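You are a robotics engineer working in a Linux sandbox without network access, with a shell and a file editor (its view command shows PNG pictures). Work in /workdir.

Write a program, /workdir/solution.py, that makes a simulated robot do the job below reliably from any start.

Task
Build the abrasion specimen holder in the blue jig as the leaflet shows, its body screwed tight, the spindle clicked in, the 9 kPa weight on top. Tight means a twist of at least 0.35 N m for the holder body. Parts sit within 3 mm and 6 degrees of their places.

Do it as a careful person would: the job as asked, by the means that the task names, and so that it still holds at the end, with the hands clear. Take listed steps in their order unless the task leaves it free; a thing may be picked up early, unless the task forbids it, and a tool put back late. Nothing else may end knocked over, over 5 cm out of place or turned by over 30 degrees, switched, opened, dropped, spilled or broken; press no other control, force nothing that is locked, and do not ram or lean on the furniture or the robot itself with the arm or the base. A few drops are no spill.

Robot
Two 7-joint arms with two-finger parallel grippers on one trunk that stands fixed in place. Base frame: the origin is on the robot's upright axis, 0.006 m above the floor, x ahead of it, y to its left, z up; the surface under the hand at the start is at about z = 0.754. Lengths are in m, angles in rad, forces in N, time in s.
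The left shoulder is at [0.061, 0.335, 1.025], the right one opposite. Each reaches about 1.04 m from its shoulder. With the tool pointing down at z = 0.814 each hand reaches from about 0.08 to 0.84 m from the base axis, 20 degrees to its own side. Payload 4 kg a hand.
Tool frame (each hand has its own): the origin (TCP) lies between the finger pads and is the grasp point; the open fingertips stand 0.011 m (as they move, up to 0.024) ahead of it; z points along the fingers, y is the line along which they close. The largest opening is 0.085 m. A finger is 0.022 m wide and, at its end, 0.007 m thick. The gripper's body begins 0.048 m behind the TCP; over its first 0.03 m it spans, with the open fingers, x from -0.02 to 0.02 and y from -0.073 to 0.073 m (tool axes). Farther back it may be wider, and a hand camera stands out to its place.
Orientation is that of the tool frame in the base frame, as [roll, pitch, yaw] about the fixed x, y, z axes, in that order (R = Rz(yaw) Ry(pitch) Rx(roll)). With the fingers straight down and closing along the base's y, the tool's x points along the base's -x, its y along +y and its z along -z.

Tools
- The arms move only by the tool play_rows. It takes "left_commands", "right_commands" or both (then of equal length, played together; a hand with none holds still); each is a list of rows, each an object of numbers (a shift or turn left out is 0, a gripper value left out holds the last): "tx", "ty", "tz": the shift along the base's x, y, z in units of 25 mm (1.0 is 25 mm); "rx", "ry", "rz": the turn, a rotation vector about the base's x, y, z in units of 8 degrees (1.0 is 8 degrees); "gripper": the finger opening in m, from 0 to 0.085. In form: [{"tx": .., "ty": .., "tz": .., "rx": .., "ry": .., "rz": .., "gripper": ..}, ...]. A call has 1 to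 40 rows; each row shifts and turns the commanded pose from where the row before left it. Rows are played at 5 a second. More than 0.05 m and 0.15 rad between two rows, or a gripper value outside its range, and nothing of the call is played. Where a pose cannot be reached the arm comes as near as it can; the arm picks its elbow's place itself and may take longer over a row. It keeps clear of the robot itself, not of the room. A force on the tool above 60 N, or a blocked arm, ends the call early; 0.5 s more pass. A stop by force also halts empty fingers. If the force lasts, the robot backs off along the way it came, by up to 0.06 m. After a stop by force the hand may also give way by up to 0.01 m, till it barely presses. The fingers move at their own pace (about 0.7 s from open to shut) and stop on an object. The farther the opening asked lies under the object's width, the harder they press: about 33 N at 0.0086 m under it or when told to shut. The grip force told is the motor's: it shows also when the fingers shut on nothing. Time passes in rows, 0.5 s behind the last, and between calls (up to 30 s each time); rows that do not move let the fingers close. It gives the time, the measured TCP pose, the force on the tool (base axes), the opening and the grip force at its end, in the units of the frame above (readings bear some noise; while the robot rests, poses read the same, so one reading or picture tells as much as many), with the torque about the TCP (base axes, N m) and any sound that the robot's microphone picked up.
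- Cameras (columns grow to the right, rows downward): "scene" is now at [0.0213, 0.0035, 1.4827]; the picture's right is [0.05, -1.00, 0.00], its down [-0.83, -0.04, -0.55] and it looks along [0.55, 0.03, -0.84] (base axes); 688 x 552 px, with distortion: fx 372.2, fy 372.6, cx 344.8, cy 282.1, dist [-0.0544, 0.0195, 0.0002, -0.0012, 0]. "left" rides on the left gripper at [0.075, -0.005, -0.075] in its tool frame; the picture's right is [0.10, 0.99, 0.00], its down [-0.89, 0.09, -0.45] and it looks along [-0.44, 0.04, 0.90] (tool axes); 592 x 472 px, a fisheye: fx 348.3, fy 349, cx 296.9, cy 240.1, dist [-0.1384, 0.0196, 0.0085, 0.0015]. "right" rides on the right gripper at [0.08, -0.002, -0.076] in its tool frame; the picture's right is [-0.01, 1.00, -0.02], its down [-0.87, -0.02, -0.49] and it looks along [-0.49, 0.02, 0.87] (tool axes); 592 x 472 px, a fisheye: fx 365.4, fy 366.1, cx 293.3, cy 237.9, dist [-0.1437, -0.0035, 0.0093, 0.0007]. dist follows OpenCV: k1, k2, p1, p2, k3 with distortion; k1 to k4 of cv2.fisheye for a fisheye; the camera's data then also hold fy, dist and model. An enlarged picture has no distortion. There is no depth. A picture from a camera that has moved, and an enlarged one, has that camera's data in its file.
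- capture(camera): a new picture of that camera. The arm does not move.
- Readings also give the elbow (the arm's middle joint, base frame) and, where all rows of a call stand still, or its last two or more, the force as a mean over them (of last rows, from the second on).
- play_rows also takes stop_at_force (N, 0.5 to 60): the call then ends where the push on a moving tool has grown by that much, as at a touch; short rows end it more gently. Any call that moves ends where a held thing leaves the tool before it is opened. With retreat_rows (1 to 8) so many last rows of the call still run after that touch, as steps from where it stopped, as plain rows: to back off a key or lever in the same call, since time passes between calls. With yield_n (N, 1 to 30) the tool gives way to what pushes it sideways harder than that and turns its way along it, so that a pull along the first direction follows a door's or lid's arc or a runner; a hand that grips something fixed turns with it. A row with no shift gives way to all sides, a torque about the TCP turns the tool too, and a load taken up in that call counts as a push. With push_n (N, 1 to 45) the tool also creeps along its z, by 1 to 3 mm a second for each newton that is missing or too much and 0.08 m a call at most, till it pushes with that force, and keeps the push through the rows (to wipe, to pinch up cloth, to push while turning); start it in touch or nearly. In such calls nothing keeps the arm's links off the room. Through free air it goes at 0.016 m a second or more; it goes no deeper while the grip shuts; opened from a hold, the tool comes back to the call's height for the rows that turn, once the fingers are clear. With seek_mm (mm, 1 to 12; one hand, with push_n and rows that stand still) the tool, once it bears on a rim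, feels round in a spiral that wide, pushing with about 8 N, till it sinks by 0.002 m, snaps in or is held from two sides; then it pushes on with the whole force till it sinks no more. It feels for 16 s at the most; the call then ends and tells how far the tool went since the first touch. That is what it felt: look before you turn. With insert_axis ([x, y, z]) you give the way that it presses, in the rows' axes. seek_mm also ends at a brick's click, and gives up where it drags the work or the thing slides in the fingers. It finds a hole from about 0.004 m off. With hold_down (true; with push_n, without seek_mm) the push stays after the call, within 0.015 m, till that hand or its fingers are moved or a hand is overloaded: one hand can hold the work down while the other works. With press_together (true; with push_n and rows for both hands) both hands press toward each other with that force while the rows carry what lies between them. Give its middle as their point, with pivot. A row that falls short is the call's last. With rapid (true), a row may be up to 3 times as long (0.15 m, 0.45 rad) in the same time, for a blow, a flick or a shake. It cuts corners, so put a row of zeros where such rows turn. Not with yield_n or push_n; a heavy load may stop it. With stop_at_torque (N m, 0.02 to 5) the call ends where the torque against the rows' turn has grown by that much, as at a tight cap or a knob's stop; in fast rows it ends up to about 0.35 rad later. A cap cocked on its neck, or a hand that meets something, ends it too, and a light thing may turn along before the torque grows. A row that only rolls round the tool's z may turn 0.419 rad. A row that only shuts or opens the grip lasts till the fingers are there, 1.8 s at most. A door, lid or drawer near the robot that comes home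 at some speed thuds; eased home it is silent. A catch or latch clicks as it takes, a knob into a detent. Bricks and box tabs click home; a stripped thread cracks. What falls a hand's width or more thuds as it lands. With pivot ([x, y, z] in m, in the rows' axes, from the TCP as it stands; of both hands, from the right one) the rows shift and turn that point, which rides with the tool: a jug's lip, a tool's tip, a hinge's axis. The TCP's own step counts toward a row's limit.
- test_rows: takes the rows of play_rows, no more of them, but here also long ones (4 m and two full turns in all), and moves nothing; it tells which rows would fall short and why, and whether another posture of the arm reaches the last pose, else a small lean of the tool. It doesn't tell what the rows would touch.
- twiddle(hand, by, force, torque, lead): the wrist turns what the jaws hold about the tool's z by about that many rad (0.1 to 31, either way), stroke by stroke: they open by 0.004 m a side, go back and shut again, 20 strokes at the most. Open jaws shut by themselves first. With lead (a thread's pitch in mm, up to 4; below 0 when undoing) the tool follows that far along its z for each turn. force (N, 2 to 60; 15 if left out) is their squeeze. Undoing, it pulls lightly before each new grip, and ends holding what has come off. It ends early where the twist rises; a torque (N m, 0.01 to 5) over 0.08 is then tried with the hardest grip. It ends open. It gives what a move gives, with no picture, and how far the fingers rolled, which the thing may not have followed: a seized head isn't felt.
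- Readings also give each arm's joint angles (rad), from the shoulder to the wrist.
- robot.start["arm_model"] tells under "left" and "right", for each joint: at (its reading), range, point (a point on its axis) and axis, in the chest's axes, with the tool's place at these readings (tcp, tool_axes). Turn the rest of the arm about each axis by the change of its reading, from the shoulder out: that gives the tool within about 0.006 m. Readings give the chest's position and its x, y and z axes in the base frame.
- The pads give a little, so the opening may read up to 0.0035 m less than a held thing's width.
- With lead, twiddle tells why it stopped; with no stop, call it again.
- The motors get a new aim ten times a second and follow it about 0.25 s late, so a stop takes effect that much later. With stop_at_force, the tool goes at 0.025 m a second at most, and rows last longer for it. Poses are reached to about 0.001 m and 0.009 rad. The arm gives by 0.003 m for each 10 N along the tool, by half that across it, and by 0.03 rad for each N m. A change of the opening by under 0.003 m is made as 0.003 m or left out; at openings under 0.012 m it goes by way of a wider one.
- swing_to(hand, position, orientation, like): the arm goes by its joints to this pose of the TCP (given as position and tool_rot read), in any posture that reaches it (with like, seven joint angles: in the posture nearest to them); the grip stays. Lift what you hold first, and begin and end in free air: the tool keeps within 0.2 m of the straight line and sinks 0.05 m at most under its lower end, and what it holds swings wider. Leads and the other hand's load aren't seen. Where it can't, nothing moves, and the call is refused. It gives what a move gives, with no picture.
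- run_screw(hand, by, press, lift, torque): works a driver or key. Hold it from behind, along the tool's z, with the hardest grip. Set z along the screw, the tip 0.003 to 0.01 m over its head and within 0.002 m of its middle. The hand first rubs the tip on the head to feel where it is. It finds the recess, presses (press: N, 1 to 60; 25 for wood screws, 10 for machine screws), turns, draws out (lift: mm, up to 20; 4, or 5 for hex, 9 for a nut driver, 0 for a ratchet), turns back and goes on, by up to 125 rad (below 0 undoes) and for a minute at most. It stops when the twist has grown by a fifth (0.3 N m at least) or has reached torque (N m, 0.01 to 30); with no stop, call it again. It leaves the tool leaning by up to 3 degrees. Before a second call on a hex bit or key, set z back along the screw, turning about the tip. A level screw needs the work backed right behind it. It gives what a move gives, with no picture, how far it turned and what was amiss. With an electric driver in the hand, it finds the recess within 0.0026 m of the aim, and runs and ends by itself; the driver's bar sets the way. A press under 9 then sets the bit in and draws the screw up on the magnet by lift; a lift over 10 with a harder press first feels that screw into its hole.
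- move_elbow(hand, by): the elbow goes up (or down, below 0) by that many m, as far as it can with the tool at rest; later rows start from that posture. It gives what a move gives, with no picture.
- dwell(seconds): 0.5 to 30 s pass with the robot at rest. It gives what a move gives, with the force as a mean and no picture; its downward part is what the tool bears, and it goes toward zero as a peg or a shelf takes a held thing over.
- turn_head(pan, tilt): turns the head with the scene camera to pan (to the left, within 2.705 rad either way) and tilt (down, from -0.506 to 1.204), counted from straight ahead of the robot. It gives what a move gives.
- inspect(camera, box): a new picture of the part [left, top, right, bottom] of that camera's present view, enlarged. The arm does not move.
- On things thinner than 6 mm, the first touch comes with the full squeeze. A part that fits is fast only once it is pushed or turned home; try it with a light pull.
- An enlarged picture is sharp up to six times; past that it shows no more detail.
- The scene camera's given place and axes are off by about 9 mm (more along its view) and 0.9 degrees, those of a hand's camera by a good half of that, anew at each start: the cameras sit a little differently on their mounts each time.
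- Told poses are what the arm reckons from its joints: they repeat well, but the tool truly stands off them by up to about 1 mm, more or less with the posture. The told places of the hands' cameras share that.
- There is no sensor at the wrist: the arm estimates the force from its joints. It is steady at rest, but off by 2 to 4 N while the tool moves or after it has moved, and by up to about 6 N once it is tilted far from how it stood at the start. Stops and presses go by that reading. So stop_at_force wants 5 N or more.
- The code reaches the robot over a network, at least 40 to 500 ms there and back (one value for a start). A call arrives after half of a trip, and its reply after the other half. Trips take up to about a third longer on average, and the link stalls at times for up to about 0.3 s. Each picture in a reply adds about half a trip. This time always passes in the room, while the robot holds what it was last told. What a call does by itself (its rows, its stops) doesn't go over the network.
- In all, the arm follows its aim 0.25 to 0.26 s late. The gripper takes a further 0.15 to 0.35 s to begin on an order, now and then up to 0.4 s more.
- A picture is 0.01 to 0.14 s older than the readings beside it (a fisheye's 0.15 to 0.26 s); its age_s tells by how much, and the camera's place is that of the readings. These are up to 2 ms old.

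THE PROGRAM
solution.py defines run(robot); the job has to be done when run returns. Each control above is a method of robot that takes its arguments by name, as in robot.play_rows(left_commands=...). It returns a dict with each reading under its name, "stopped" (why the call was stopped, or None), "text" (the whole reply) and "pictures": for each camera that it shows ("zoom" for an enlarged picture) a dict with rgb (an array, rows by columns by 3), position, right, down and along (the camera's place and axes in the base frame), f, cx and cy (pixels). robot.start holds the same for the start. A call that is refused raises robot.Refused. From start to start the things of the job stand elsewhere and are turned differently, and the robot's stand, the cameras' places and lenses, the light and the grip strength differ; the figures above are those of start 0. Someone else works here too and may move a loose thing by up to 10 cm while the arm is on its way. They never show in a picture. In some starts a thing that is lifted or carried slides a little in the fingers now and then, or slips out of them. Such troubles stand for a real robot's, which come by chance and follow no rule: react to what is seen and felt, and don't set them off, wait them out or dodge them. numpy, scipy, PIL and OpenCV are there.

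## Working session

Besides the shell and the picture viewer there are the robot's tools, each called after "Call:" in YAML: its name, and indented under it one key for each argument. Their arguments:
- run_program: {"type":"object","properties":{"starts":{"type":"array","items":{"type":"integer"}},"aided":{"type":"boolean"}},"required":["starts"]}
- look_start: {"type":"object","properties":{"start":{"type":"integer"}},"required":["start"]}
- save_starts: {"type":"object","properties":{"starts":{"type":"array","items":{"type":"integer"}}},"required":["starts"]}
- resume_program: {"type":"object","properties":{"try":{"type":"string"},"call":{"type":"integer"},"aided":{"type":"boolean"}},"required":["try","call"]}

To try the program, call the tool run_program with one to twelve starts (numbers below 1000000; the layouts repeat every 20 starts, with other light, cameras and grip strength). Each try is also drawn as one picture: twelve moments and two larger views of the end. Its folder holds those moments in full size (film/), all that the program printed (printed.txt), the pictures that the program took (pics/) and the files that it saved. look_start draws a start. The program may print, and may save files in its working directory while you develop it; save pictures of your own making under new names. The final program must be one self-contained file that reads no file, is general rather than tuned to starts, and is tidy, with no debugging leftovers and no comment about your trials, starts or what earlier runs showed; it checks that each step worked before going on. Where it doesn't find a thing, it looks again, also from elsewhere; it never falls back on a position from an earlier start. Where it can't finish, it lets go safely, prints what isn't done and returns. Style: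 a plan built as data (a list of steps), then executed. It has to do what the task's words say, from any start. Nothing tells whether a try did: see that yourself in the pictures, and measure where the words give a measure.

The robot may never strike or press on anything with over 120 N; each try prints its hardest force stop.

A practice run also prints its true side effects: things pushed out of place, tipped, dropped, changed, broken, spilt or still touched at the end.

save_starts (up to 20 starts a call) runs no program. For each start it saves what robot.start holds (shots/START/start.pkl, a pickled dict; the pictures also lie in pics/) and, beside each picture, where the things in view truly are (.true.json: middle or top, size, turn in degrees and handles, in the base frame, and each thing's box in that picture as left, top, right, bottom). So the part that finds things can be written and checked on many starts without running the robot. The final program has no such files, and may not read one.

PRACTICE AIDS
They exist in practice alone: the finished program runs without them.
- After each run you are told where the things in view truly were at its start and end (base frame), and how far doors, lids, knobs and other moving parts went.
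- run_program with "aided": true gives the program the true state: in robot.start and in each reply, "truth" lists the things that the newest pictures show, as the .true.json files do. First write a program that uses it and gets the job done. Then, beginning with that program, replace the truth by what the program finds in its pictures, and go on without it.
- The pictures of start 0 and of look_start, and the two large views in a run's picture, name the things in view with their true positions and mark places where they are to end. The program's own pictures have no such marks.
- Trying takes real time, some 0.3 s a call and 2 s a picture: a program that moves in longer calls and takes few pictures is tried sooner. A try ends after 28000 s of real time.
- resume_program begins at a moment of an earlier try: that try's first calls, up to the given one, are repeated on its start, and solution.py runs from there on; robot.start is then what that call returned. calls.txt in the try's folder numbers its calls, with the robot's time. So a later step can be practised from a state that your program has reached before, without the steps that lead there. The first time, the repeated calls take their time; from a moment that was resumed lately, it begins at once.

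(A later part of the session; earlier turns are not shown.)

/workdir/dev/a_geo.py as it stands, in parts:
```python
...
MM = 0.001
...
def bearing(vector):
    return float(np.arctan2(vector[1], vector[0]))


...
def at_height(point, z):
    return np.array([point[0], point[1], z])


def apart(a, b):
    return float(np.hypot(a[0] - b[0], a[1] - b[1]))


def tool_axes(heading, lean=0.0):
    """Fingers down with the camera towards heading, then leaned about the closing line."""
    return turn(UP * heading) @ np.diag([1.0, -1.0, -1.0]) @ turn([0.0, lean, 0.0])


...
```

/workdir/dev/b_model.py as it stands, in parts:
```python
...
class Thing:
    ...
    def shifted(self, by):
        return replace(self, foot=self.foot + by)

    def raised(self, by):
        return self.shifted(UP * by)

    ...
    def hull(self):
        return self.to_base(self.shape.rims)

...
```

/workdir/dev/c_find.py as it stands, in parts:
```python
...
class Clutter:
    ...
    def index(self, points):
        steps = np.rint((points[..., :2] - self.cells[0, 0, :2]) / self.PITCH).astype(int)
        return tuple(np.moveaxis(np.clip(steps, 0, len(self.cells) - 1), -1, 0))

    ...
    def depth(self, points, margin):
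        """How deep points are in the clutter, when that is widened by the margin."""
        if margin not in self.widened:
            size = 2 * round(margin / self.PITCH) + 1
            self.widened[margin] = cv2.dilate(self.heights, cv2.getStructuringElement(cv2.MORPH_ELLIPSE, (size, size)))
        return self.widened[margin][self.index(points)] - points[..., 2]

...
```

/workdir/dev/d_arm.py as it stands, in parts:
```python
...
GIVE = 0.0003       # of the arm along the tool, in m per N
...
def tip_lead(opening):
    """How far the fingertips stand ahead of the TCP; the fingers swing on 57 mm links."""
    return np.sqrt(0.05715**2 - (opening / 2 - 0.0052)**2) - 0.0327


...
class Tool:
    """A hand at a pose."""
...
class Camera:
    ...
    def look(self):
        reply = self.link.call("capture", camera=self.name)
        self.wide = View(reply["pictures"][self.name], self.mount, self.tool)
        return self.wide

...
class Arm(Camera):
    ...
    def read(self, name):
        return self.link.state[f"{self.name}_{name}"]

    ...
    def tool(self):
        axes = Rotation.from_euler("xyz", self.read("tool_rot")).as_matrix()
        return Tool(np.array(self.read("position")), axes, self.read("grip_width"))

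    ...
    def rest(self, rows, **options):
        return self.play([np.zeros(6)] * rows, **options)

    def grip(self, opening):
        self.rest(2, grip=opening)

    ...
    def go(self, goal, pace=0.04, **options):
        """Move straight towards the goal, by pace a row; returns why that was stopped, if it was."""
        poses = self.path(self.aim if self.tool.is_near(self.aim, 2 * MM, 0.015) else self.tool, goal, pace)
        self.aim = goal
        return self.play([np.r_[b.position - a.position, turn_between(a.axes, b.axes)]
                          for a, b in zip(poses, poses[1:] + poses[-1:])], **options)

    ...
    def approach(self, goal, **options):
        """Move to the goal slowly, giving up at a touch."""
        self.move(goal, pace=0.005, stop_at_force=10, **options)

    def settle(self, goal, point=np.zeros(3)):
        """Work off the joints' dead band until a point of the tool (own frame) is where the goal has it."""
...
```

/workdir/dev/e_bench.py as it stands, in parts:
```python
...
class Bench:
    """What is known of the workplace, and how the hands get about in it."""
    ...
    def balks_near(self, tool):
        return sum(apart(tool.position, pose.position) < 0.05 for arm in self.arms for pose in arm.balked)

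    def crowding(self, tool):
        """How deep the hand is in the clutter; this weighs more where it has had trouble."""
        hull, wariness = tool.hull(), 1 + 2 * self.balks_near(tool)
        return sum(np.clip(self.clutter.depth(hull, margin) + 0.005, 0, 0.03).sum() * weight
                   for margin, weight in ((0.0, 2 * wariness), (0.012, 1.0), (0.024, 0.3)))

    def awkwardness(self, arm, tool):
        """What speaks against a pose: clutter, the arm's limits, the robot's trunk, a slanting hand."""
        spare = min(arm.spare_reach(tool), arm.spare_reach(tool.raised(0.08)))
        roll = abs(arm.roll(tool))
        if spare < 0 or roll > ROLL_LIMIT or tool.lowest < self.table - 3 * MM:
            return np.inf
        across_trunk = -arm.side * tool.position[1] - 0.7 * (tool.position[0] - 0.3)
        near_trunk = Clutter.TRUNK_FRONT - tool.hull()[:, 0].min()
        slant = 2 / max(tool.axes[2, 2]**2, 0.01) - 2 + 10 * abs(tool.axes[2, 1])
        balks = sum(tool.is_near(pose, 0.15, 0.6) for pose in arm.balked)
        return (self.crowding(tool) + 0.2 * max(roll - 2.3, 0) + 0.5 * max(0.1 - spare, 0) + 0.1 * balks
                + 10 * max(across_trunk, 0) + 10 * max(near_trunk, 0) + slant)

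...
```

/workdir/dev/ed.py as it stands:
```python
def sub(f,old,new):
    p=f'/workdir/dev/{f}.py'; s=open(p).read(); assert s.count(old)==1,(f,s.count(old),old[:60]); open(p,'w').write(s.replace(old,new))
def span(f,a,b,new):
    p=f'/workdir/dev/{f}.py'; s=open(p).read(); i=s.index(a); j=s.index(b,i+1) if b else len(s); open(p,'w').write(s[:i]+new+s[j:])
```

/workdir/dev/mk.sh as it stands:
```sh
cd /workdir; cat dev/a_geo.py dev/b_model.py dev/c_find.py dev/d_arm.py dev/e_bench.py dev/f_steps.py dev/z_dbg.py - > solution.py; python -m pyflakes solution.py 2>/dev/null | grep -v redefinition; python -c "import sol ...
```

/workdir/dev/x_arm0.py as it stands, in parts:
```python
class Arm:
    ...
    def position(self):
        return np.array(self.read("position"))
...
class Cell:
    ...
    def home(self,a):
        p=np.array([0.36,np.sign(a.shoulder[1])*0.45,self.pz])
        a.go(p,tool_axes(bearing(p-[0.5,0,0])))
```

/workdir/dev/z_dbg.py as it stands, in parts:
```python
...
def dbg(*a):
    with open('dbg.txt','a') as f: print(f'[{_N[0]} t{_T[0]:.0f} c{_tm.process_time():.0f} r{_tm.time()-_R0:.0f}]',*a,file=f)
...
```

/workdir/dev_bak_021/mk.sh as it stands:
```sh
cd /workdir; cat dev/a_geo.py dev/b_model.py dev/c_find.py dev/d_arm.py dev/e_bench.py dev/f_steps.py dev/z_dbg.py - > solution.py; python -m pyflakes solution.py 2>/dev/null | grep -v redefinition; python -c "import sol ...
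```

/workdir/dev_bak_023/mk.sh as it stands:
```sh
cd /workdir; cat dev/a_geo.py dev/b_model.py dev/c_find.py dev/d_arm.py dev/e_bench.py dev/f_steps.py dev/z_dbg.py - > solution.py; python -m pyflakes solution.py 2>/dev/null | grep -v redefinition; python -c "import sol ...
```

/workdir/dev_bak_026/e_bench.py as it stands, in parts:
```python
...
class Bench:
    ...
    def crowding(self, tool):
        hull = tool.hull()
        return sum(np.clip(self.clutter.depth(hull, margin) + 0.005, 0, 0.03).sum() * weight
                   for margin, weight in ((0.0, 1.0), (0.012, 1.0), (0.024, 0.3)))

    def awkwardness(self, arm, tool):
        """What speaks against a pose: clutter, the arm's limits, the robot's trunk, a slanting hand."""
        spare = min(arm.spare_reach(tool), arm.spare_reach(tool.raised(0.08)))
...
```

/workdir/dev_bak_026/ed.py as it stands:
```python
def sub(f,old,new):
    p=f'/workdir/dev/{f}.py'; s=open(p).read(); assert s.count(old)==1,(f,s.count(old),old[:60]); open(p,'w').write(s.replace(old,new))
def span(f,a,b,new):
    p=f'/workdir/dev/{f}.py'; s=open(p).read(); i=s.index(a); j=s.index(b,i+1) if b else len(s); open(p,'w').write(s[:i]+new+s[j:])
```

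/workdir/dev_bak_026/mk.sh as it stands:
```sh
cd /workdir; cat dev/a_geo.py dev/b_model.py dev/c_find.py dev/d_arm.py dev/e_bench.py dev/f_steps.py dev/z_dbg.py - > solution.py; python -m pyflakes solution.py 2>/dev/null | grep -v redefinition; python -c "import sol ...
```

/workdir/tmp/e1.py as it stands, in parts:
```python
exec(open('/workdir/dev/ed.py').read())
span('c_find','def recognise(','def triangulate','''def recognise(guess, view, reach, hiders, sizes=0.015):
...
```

```bash
cd /workdir && R=040_start59; grep TEST runs/$R/dbg.txt | cut -d']' -f2- | cut -c1-170
```

```text
 TEST 17 45 38.5 15 f0 1.7 z0 749.7 f1 10.1 g 6.7 open 0.0399 0.0376 1.3/180 1.3/180 1.3/180 True False
 TEST 41 45 36 15 f0 3.0 z0 750.3 f1 12.1 g 16.6 open 0.0397 0.0344 1.3/180 6.3/163 1.3/180 True False
 TEST 65 45 38.5 25 f0 1.8 z0 750.3 f1 17.6 g 4.5 open 0.0399 0.0288 1.3/180 1.3/180 1.3/180 True False
 TEST 88 45 36 25 f0 4.4 z0 751.0 f1 18.5 g 13.2 open 0.0397 0.0353 1.3/180 1.3/180 1.3/180 True False
 TEST 110 45 33 25 f0 2.0 z0 750.3 f1 16.7 g 28.4 open 0.0397 0.0323 1.3/180 1.3/180 1.3/180 True False
 TEST 133 45 36 38 f0 0.2 z0 749.6 f1 22.9 g 16.0 open 0.0397 0.0359 1.3/180 5.3/165 1.3/180 True False
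 TEST 153 45 33 15 f0 0.9 z0 749.6 f1 10.3 g 32.4 open 0.0397 0.0332 1.3/180 1.3/180 1.3/180 True False
 TEST 176 45 38.5 15 f0 -0.6 z0 750.1 f1 11.0 g 1.5 open 0.0367 0.0397 10.3/152 8.3/158 1.3/180 False False
 TEST 201 45 36 15 f0 -0.5 z0 749.5 f1 8.4 g 16.2 open 0.0399 0.0344 1.3/180 11.3/147 1.3/180 True False
 TEST 222 45 38.5 25 f0 2.8 z0 749.5 f1 16.9 g 6.7 open 0.0397 0.0353 1.3/180 1.3/180 1.3/180 True False
 TEST 243 45 36 25 f0 3.2 z0 751.1 f1 18.8 g 16.1 open 0.0397 0.0359 1.3/180 1.3/180 1.3/180 True False
 TEST 263 45 33 25 f0 0.5 z0 749.8 f1 16.5 g 32.4 open 0.0397 0.034 1.3/180 3.3/180 1.3/180 False True
 TEST 284 45 36 38 f0 1.6 z0 750.2 f1 23.7 g 16.2 open 0.0399 0.0349 1.3/180 6.3/168 1.3/180 True False
 TEST 310 45 33 15 f0 0.7 z0 749.6 f1 12.6 g 32.6 open 0.0397 0.0323 1.3/180 3.3/180 1.3/180 True False
```

```bash
cd /workdir && cat > dev/x_pinch.py <<'EOF'

def run(robot):
    robot.start['pictures']={c:robot.capture(camera=c)['pictures'][c] for c in('scene','left','right')}
    b=Bench(robot); arm=b.arms[1]; W=0.0402; table=0.7277
    def T():
        for cam in (arm,b.head,b.arms[0]):
            cam.look()
            if TRUTH.get('cloth specimen',{}).get('n')==_N[0]: break
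        return TRUTH.get('cloth specimen',dict(centre=[0.512,-0.147,0.7285],tilt=-1))
    def Z():
        t=T(); return '[tip%.1f o%.1f c%.1f/%d]'%((arm.tool.position[2]-tip_lead(arm.tool.opening)-table)*1000,arm.tool.opening*1000,(t['centre'][2]-table)*1000,t['tilt'])
    axes=tool_axes(bearing(arm.tool.axes[:,0])); home=Tool(np.array([0.505,-0.13,table+0.03]),axes)
    for rep in range(2):
      for o1,push,up in ((37,12,4),(36,15,6),(34,15,6),(36,15,3),(34,15,3),(37,6,3),(36,6,6)):
        t=T(); c=np.array(t['centre'])
        if apart(c,home.position)>0.04: dbg('TEST far',c); return
        over=Tool(at_height(c,table+0.006+tip_lead(0.045)),axes,0.045)
        arm.go(over.raised(0.02),grip=over.opening); arm.approach(over); arm.settle(over)
        arm.go(over.raised(-0.012),pace=MM,stop_at_force=7); touch=arm.tool
        arm.grip(W+1.6*MM); arm.go(touch.raised(-push*GIVE)); arm.grip(o1*MM)
        s=arm.go(touch.raised(up*MM),pace=0.001); z1=Z()
        s1=arm.go(touch.raised(-0.003),pace=0.001,stop_at_force=7); z2=Z()
        s2=arm.go(touch.raised(0.014),pace=0.002); z3=Z()
        arm.go(arm.tool.shifted([0.0,0.0,0.04]),pace=0.02); arm.go(arm.tool.shifted([0.05,0.0,0]),pace=0.02); arm.go(home.raised(0.04),pace=0.02)
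        dbg('TEST',o1,push,up,z1,z2,z3,Z(),int(bool(s)),int(bool(s2)))
        arm.go(home.raised(-0.003),pace=0.005,stop_at_force=10)
        for o in (0.0415,0.046): arm.grip(o)
        arm.go(home.raised(0.02))
EOF
sh dev/mk.sh < dev/x_pinch.py
```

```text
(no output)
```

Call:
resume_program:
  try: "034_start59"
  call: 323
  aided: true

```text
start 59: the program ran to its end; ended at 1003 s after 336 calls; force stops 0; side effects: none; picture: runs/041_start59/film.png
truly, at the start (base frame, m): clamp ring middle [0.743, 0.183, 0.737], turned -80.0 degrees; cloth specimen middle [0.561, 0.132, 0.755], turned -84.0 degrees; foam disc middle [0.554, 0.2, 0.756], turned -84.0 degrees; brass insert middle [0.451, 0.161, 0.742], turned 20.0 degrees; thin loading weight middle [0.503, -0.008, 0.739], turned -14.0 degrees; holder body middle [0.415, 0.001, 0.749], turned -116.0 degrees; holder spindle middle [0.567, 0.079, 0.801], turned -84.0 degrees; disc stand middle [0.56, 0.145, 0.744], turned -84.0 degrees; label middle [0.643, 0.489, 0.806], turned -99.0 degrees; steel wash pot middle [0.545, -0.248, 0.79], turned -152.0 degrees; label feeder middle [0.687, 0.482, 0.767], turned -99.0 degrees; thick loading weight middle [0.454, -0.303, 0.744], turned -113.0 degrees; lab bottle middle [0.899, 0.243, 0.802], turned 16.0 degrees
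truly, at the end (base frame, m): clamp ring middle [0.585, -0.065, 0.748], turned -99.0 degrees; cloth specimen middle [0.514, -0.148, 0.729], turned 169.0 degrees; foam disc middle [0.554, 0.2, 0.756], turned -84.0 degrees; brass insert middle [0.451, 0.161, 0.742], turned 20.0 degrees; thin loading weight middle [0.503, -0.008, 0.739], turned -14.0 degrees; holder body middle [0.415, 0.001, 0.749], turned -116.0 degrees; holder spindle middle [0.567, 0.079, 0.801], turned -84.0 degrees; steel wash pot middle [0.545, -0.249, 0.79], turned -152.0 degrees; thick loading weight middle [0.454, -0.303, 0.744], turned -113.0 degrees; disc stand middle [0.56, 0.145, 0.744], turned -84.0 degrees; leaflet middle [0.862, -0.157, 0.866], turned -110.0 degrees; label middle [0.643, 0.489, 0.806], turned -99.0 degrees
```

```bash
cd /workdir && R=041_start59; grep TEST runs/$R/dbg.txt | cut -d']' -f2- | cut -c1-170
```

```text
 TEST 37 12 4 [tip0.3 o39.7 c1.3/180] [tip0.1 o35.3 c6.3/175] [tip12.5 o36.3 c1.3/180] [tip46.6 o36.3 c1.3/180] 0 0
 TEST 36 15 6 [tip0.3 o27.9 c2.3/178] [tip1.7 o33.6 c1.3/180] [tip13.5 o36.7 c1.3/180] [tip47.2 o36.7 c1.3/180] 0 0
 TEST 34 15 6 [tip3.9 o34.4 c1.3/180] [tip1.6 o34.4 c1.3/180] [tip12.9 o34.9 c1.3/180] [tip46.5 o34.4 c1.3/180] 0 0
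 TEST 36 15 3 [tip1.8 o35.7 c1.3/180] [tip1.8 o34.9 c1.3/180] [tip13.0 o34.9 c1.3/180] [tip46.6 o34.9 c1.3/180] 0 0
 TEST 34 15 3 [tip1.7 o34.9 c1.3/180] [tip1.8 o32.8 c1.3/180] [tip13.4 o32.8 c1.3/180] [tip46.4 o32.8 c1.3/180] 0 0
 TEST 37 6 3 [tip1.7 o34.9 c1.3/180] [tip1.8 o34.0 c1.3/180] [tip13.0 o37.2 c1.3/180] [tip46.9 o37.2 c1.3/180] 0 0
 TEST 36 6 6 [tip1.6 o35.3 c1.3/178] [tip1.7 o35.3 c2.3/176] [tip13.7 o35.3 c2.3/176] [tip46.7 o35.3 c2.3/176] 0 0
 TEST 37 12 4 [tip0.0 o37.2 c12.3/145] [tip0.3 o36.7 c9.3/154] [tip12.6 o36.7 c9.3/155] [tip47.1 o36.7 c1.3/180] 0 0
 TEST 36 15 6 [tip1.6 o35.9 c1.3/180] [tip1.7 o35.9 c1.3/180] [tip13.1 o35.9 c1.3/180] [tip46.7 o35.9 c1.3/180] 1 0
 TEST 34 15 6 [tip5.1 o35.9 c3.3/180] [tip-0.0 o33.2 c9.3/168] [tip13.3 o33.2 c11.3/150] [tip47.3 o33.2 c1.3/180] 0 0
 TEST 36 15 3 [tip0.3 o39.7 c1.3/180] [tip0.3 o39.7 c1.3/180] [tip7.3 o35.3 c1.3/180] [tip47.6 o35.3 c1.3/180] 0 1
 TEST 34 15 3 [tip1.1 o39.3 c1.3/180] [tip5.0 o35.9 c2.3/180] [tip8.8 o44.1 c1.3/180] [tip46.7 o34.0 c1.3/180] 0 1
 TEST 37 6 3 [tip0.8 o39.7 c1.3/180] [tip2.6 o38.9 c8.3/168] [tip10.1 o36.3 c1.3/180] [tip47.6 o36.3 c1.3/180] 0 0
 TEST 36 6 6 [tip0.8 o34.4 c5.3/175] [tip1.0 o35.7 c4.3/177] [tip12.8 o35.7 c1.3/180] [tip47.0 o35.7 c1.3/180] 1 0
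```

```bash
cd /workdir && python - <<'EOF'
s=open('/workdir/dev/x_pinch.py').read()
i=s.index("    for rep in range(2):")
s=s[:i]+'''    for k in range(22):
        t=T(); c=np.array(t['centre']); push=(14,22,30)[k%3]
        if apart(c,home.position)>0.05: dbg('TEST far',c); return
        over=Tool(at_height(c,table+0.006+tip_lead(0.045)),axes,0.045)
        arm.go(over.raised(0.02),grip=over.opening); arm.approach(over); arm.settle(over)
        arm.go(over.raised(-0.012),pace=MM,stop_at_force=7); touch=arm.tool
        if t['tilt']>90:
            arm.go(touch.raised(-push*GIVE)); arm.grip(0.0); z1=Z()
            s=arm.go(touch.raised(0.008),pace=0.002); z2=Z()
            arm.go(Tool(at_height(home.position,touch.position[2]+0.004),axes),pace=0.005); z3=Z(); arm.grip(0.012); arm.go(home.raised(0.04),pace=0.01); arm.rest(3)
            dbg('TEST flip',push,z1,z2,z3,Z(),int(bool(s))); continue
        arm.grip(W+1.6*MM); arm.go(touch.raised(-(push-14)/2*GIVE)); arm.grip(W-1.6*MM); z1=Z()
        s2=arm.go(touch.raised(0.012),pace=0.002); z3=Z()
        arm.go(arm.tool.shifted([0.0,0.0,0.04]),pace=0.02); arm.go(arm.tool.shifted([0.05,0.0,0]),pace=0.02); arm.go(home.raised(0.04),pace=0.02)
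        dbg('TEST pinch',(push-14)/2,z1,z3,Z(),int(bool(s2)))
        arm.go(home.raised(-0.003),pace=0.005,stop_at_force=10)
        for o in (0.0415,0.046): arm.grip(o)
        arm.go(home.raised(0.02))
'''
open('/workdir/dev/x_pinch.py','w').write(s)
EOF
sh dev/mk.sh < dev/x_pinch.py
```

```text
(no output)
```

Call:
resume_program:
  try: "034_start59"
  call: 323
  aided: true

```text
start 59: the program ran to its end; ended at 1037 s after 406 calls; force stops 0; side effects: none; picture: runs/042_start59/film.png
truly, at the start (base frame, m): clamp ring middle [0.743, 0.183, 0.737], turned -80.0 degrees; cloth specimen middle [0.561, 0.132, 0.755], turned -84.0 degrees; foam disc middle [0.554, 0.2, 0.756], turned -84.0 degrees; brass insert middle [0.451, 0.161, 0.742], turned 20.0 degrees; thin loading weight middle [0.503, -0.008, 0.739], turned -14.0 degrees; holder body middle [0.415, 0.001, 0.749], turned -116.0 degrees; holder spindle middle [0.567, 0.079, 0.801], turned -84.0 degrees; disc stand middle [0.56, 0.145, 0.744], turned -84.0 degrees; label middle [0.643, 0.489, 0.806], turned -99.0 degrees; steel wash pot middle [0.545, -0.248, 0.79], turned -152.0 degrees; label feeder middle [0.687, 0.482, 0.767], turned -99.0 degrees; thick loading weight middle [0.454, -0.303, 0.744], turned -113.0 degrees; lab bottle middle [0.899, 0.243, 0.802], turned 16.0 degrees
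truly, at the end (base frame, m): clamp ring middle [0.585, -0.065, 0.748], turned -99.0 degrees; cloth specimen middle [0.498, -0.133, 0.729], turned -179.0 degrees; foam disc middle [0.554, 0.2, 0.756], turned -84.0 degrees; brass insert middle [0.451, 0.161, 0.742], turned 20.0 degrees; thin loading weight middle [0.503, -0.008, 0.739], turned -14.0 degrees; holder body middle [0.415, 0.001, 0.749], turned -116.0 degrees; holder spindle middle [0.567, 0.079, 0.801], turned -84.0 degrees; steel wash pot middle [0.545, -0.249, 0.79], turned -152.0 degrees; thick loading weight middle [0.454, -0.303, 0.744], turned -113.0 degrees; disc stand middle [0.56, 0.145, 0.744], turned -84.0 degrees; leaflet middle [0.862, -0.157, 0.866], turned -110.0 degrees; label middle [0.643, 0.489, 0.806], turned -99.0 degrees
```

```bash
cd /workdir && R=042_start59; grep TEST runs/$R/dbg.txt | cut -d']' -f2- | cut -c1-170
```

```text
 TEST flip 14 [tip0.4 o39.7 c1.3/180] [tip1.7 o0.0 c4.3/151] [tip1.6 o0.0 c1.3/180] [tip45.2 o12.0 c1.3/180] 1
 TEST flip 22 [tip1.6 o0.4 c1.3/180] [tip1.4 o0.0 c1.3/180] [tip1.6 o0.0 c1.3/180] [tip38.4 o12.0 c1.3/180] 0
 TEST flip 30 [tip1.3 o0.0 c1.3/180] [tip1.3 o0.0 c1.3/180] [tip1.5 o0.0 c1.3/180] [tip37.8 o12.0 c1.3/180] 0
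 TEST flip 14 [tip1.4 o0.0 c1.3/180] [tip1.5 o0.0 c1.3/180] [tip1.6 o0.0 c1.3/180] [tip41.0 o12.0 c1.3/180] 0
 TEST flip 22 [tip1.5 o0.0 c1.3/180] [tip1.5 o0.0 c1.3/180] [tip1.5 o0.0 c1.3/180] [tip39.9 o12.0 c1.3/180] 0
 TEST flip 30 [tip1.3 o0.0 c2.3/180] [tip1.3 o0.0 c1.3/180] [tip1.7 o0.0 c1.3/180] [tip45.1 o12.0 c1.3/180] 0
 TEST flip 14 [tip1.6 o0.0 c1.3/180] [tip5.8 o0.0 c1.3/180] [tip1.6 o0.0 c1.3/180] [tip45.7 o12.0 c1.3/180] 0
 TEST flip 22 [tip1.4 o0.0 c1.3/180] [tip1.4 o0.0 c1.3/180] [tip1.4 o0.0 c1.3/180] [tip39.8 o12.0 c1.3/180] 0
 TEST flip 30 [tip1.6 o0.0 c1.3/180] [tip1.6 o0.0 c1.3/180] [tip1.6 o0.0 c1.3/180] [tip36.8 o12.0 c1.3/180] 0
 TEST flip 14 [tip1.4 o0.0 c1.3/180] [tip6.2 o0.0 c1.3/180] [tip2.6 o0.0 c1.3/180] [tip46.0 o12.0 c1.3/180] 0
 TEST flip 22 [tip1.6 o0.0 c1.3/180] [tip1.5 o0.0 c1.3/180] [tip1.6 o0.0 c1.3/180] [tip45.2 o12.0 c1.3/180] 0
 TEST flip 30 [tip1.5 o0.0 c1.3/180] [tip1.5 o0.0 c1.3/180] [tip1.5 o0.0 c1.3/180] [tip36.9 o12.0 c1.3/180] 0
 TEST flip 14 [tip1.7 o0.0 c1.3/180] [tip1.5 o0.0 c1.3/180] [tip1.7 o0.0 c1.3/180] [tip41.4 o12.0 c1.3/180] 0
 TEST flip 22 [tip1.5 o0.0 c1.3/180] [tip1.5 o0.0 c1.3/180] [tip1.5 o0.0 c1.3/180] [tip38.7 o12.0 c1.3/180] 0
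 TEST flip 30 [tip0.8 o24.8 c4.3/178] [tip1.8 o1.7 c4.3/179] [tip1.8 o1.7 c4.3/179] [tip37.0 o12.0 c1.3/180] 0
 TEST flip 14 [tip1.6 o4.4 c1.3/180] [tip1.6 o0.0 c1.3/180] [tip1.5 o0.0 c1.3/180] [tip41.4 o12.0 c1.3/180] 0
 TEST flip 22 [tip1.7 o0.0 c1.3/180] [tip1.5 o0.0 c1.3/180] [tip1.3 o0.0 c1.3/180] [tip38.9 o12.0 c1.3/180] 0
 TEST flip 30 [tip1.7 o13.7 c1.3/180] [tip1.4 o0.0 c1.3/180] [tip1.5 o0.0 c1.3/180] [tip37.2 o12.0 c1.3/180] 0
 TEST flip 14 [tip1.6 o0.0 c1.3/180] [tip5.7 o0.0 c1.3/180] [tip1.7 o0.0 c1.3/180] [tip45.6 o12.0 c1.3/180] 0
 TEST flip 22 [tip1.5 o0.0 c1.3/180] [tip1.5 o0.0 c1.3/180] [tip1.5 o0.0 c1.3/180] [tip39.3 o12.0 c1.3/180] 0
 TEST flip 30 [tip1.5 o0.0 c1.3/180] [tip1.5 o0.0 c1.3/180] [tip1.5 o0.0 c1.3/180] [tip37.4 o12.0 c1.3/180] 0
 TEST flip 14 [tip1.7 o0.0 c1.3/180] [tip5.6 o0.0 c1.3/180] [tip1.9 o0.0 c1.3/180] [tip45.9 o12.0 c1.3/180] 0
```

```bash
cd /workdir && sed -n '/^class Clutter/,$p' dev/c_find.py
```

```text
class Clutter:
    """A map of how high things may stand on the table: space through which bare table shows is free."""
    PITCH, HALF, TALLEST = 0.006, 0.72, 0.3
    TRUNK_FRONT, TRUNK_TOP = 0.17, 0.745     # of the plate that carries the arms

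    def __init__(self, views, jig, table):
        self.table = table
        self.cells = plane_grid(at_height(WORK_CENTRE, table), self.HALF, self.PITCH)
        masks = [bare_table(view, jig) for view in views]

        def hidden(points):
            return ~np.any([view.sample(mask, points) for view, mask in zip(views, masks)], axis=0)

        self.widened = {}
        self.bare = ~hidden(self.cells)
        self.top = self.footprint(self.cells[self.bare])
        standing = ndimage.binary_dilation(ndimage.binary_erosion(self.top, iterations=5) & ~self.bare, iterations=6)
        self.heights = np.where(standing & ~self.bare, table + 0.02, table)
        for z in table + np.arange(0.02, self.TALLEST, 0.01):
            standing[standing] = hidden(self.cells[standing] + UP * (z - table))
            self.heights[standing] = z + 0.01

    def index(self, points):
        steps = np.rint((points[..., :2] - self.cells[0, 0, :2]) / self.PITCH).astype(int)
        return tuple(np.moveaxis(np.clip(steps, 0, len(self.cells) - 1), -1, 0))

    def footprint(self, points):
        area = np.zeros(self.cells.shape[:2], np.uint8)
        if len(points):
            cv2.fillConvexPoly(area, cv2.convexHull(np.stack(self.index(points)[::-1], axis=-1).astype(np.int32)), 1)
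        return area > 0

    def account_for(self, things):
        """Put the true heights of known things in place of what their outlines alone suggest."""
        known = np.any([self.footprint(thing.hull()) for thing in things
                        if thing.hull()[:, 2].max() > self.table + 0.01], axis=0)
        near = ndimage.distance_transform_edt(~known) * self.PITCH < 0.033
        self.heights[near] = np.minimum(self.heights[near], self.table + 0.02)
        for thing in things:
            self.add(self.footprint(thing.hull()), thing.hull()[:, 2].max())
        self.add(self.cells[..., 0] < self.TRUNK_FRONT, self.TRUNK_TOP)

    def add(self, area, height):
        self.heights[area] = np.maximum(self.heights[area], height)
        self.widened = {}

    def remove(self, thing):
        area = self.footprint(thing.hull())
        self.heights[area] = np.minimum(self.heights[area], thing.hull()[:, 2].min() + 0.025)
        self.widened = {}

    def open_spots(self):
        """Points on the table that have much bare table round them."""
        room = ndimage.distance_transform_edt(self.bare)[::5, ::5] * self.PITCH
        return self.cells[::5, ::5][room > min(0.09, 0.8 * room.max())]

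    def depth(self, points, margin):
        """How deep points are in the clutter, when that is widened by the margin."""
        if margin not in self.widened:
            size = 2 * round(margin / self.PITCH) + 1
            self.widened[margin] = cv2.dilate(self.heights, cv2.getStructuringElement(cv2.MORPH_ELLIPSE, (size, size)))
        return self.widened[margin][self.index(points)] - points[..., 2]

    def openness(self, spot):
        """On what share of its sides a spot has bare table; small for a picture on the leaflet."""
        around = spot + circle(16)[:, None] * np.arange(0.02, 0.13, self.PITCH)[:, None]
        return self.bare[self.index(around)].any(axis=1).mean()
```

```bash
cd /workdir && python - <<'EOF'
exec(open('dev/ed.py').read())
span('e_bench.py','        hull, wariness = tool.hull(), 1 + 2 * self.balks_near(tool)','    def awkwardness','''        hull = tool.hull()
        inside, close, near = (np.clip(self.clutter.depth(hull, margin) + 0.005, 0, 0.03) for margin in (0, 0.012, 0.024))
        wariness = 4 * self.balks_near(tool) * (hull[:, 2] > self.table + 0.005)
        return np.sum((2 + wariness) * inside + close + 0.3 * near)

''')
EOF
grep -n -A9 "def crowding" dev/e_bench.py; sh dev/mk.sh </dev/null; cat dev/sum.sh
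```

```text
130:    def crowding(self, tool):
131-        """How deep the hand is in the clutter; this weighs more where it has had trouble."""
132-        hull, wariness = tool.hull(), 1 + 2 * self.balks_near(tool)
133-        return sum(np.clip(self.clutter.depth(hull, margin) + 0.005, 0, 0.03).sum() * weight
134-                   for margin, weight in ((0.0, 2 * wariness), (0.012, 1.0), (0.024, 0.3)))
135-
136-    def awkwardness(self, arm, tool):
137-        """What speaks against a pose: clutter, the arm's limits, the robot's trunk, a slanting hand."""
138-        spare = min(arm.spare_reach(tool), arm.spare_reach(tool.raised(0.08)))
139-        roll = abs(arm.roll(tool))
for d in /workdir/runs/$1_start*; do echo "## $(basename $d) $(tail -1 $d/dbg.txt | cut -d']' -f1)"; grep "SETBACK\|inhand True\|out of reach\|left the tool\|heard\|seek\|lean -\?0\.[1-9]\|NOTE\|STRIKES" $d/dbg.txt | sed 's/ c[0-9]* r[0-9]*\]/]/' | sed "s/ specimen\| disc\|clamp \|brass \|holder \|between the fingers\|'//g" | cut -c1-${3:-190} | head -${2:-12}; doneTraceback (most recent call last):
  File "<stdin>", line 2, in <module>
  File "<string>", line 4, in span
FileNotFoundError: [Errno 2] No such file or directory: '/workdir/dev/e_bench.py.py'
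```

```bash
cd /workdir && cat dev/ed.py && python - <<'EOF'
exec(open('dev/ed.py').read())
span('e_bench','        hull, wariness = tool.hull(), 1 + 2 * self.balks_near(tool)','    def awkwardness','''        hull = tool.hull()
        inside, close, near = (np.clip(self.clutter.depth(hull, margin) + 0.005, 0, 0.03) for margin in (0, 0.012, 0.024))
        wariness = 4 * self.balks_near(tool) * (hull[:, 2] > self.table + 0.005)
        return np.sum((2 + wariness) * inside + close + 0.3 * near)

''')
EOF
grep -n -A9 "def crowding" dev/e_bench.py; sh dev/mk.sh </dev/null; tail -3 solution.py | cut -c1-100
```

```text
def sub(f,old,new):
    p=f'/workdir/dev/{f}.py'; s=open(p).read(); assert s.count(old)==1,(f,s.count(old),old[:60]); open(p,'w').write(s.replace(old,new))
def span(f,a,b,new):
    p=f'/workdir/dev/{f}.py'; s=open(p).read(); i=s.index(a); j=s.index(b,i+1) if b else len(s); open(p,'w').write(s[:i]+new+s[j:])
130:    def crowding(self, tool):
131-        """How deep the hand is in the clutter; this weighs more where it has had trouble."""
132-        hull = tool.hull()
133-        inside, close, near = (np.clip(self.clutter.depth(hull, margin) + 0.005, 0, 0.03) for margin in (0, 0.012, 0.024))
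134-        wariness = 4 * self.balks_near(tool) * (hull[:, 2] > self.table + 0.005)
135-        return np.sum((2 + wariness) * inside + close + 0.3 * near)
136-
137-    def awkwardness(self, arm, tool):
138-        """What speaks against a pose: clutter, the arm's limits, the robot's trunk, a slanting hand."""
139-        spare = min(arm.spare_reach(tool), arm.spare_reach(tool.raised(0.08)))
    b.places={mk(t).shape:mk(t) for t in S['places']}; b.stack={shapes[n]:h for n,h in S['stack'].it
    b.last_looks={s:(b.vantage,View(first,b.head.mount)) for s in b.places}; b.survey()
    return b,PLAN[[s.says for s in PLAN].index(says):]
```

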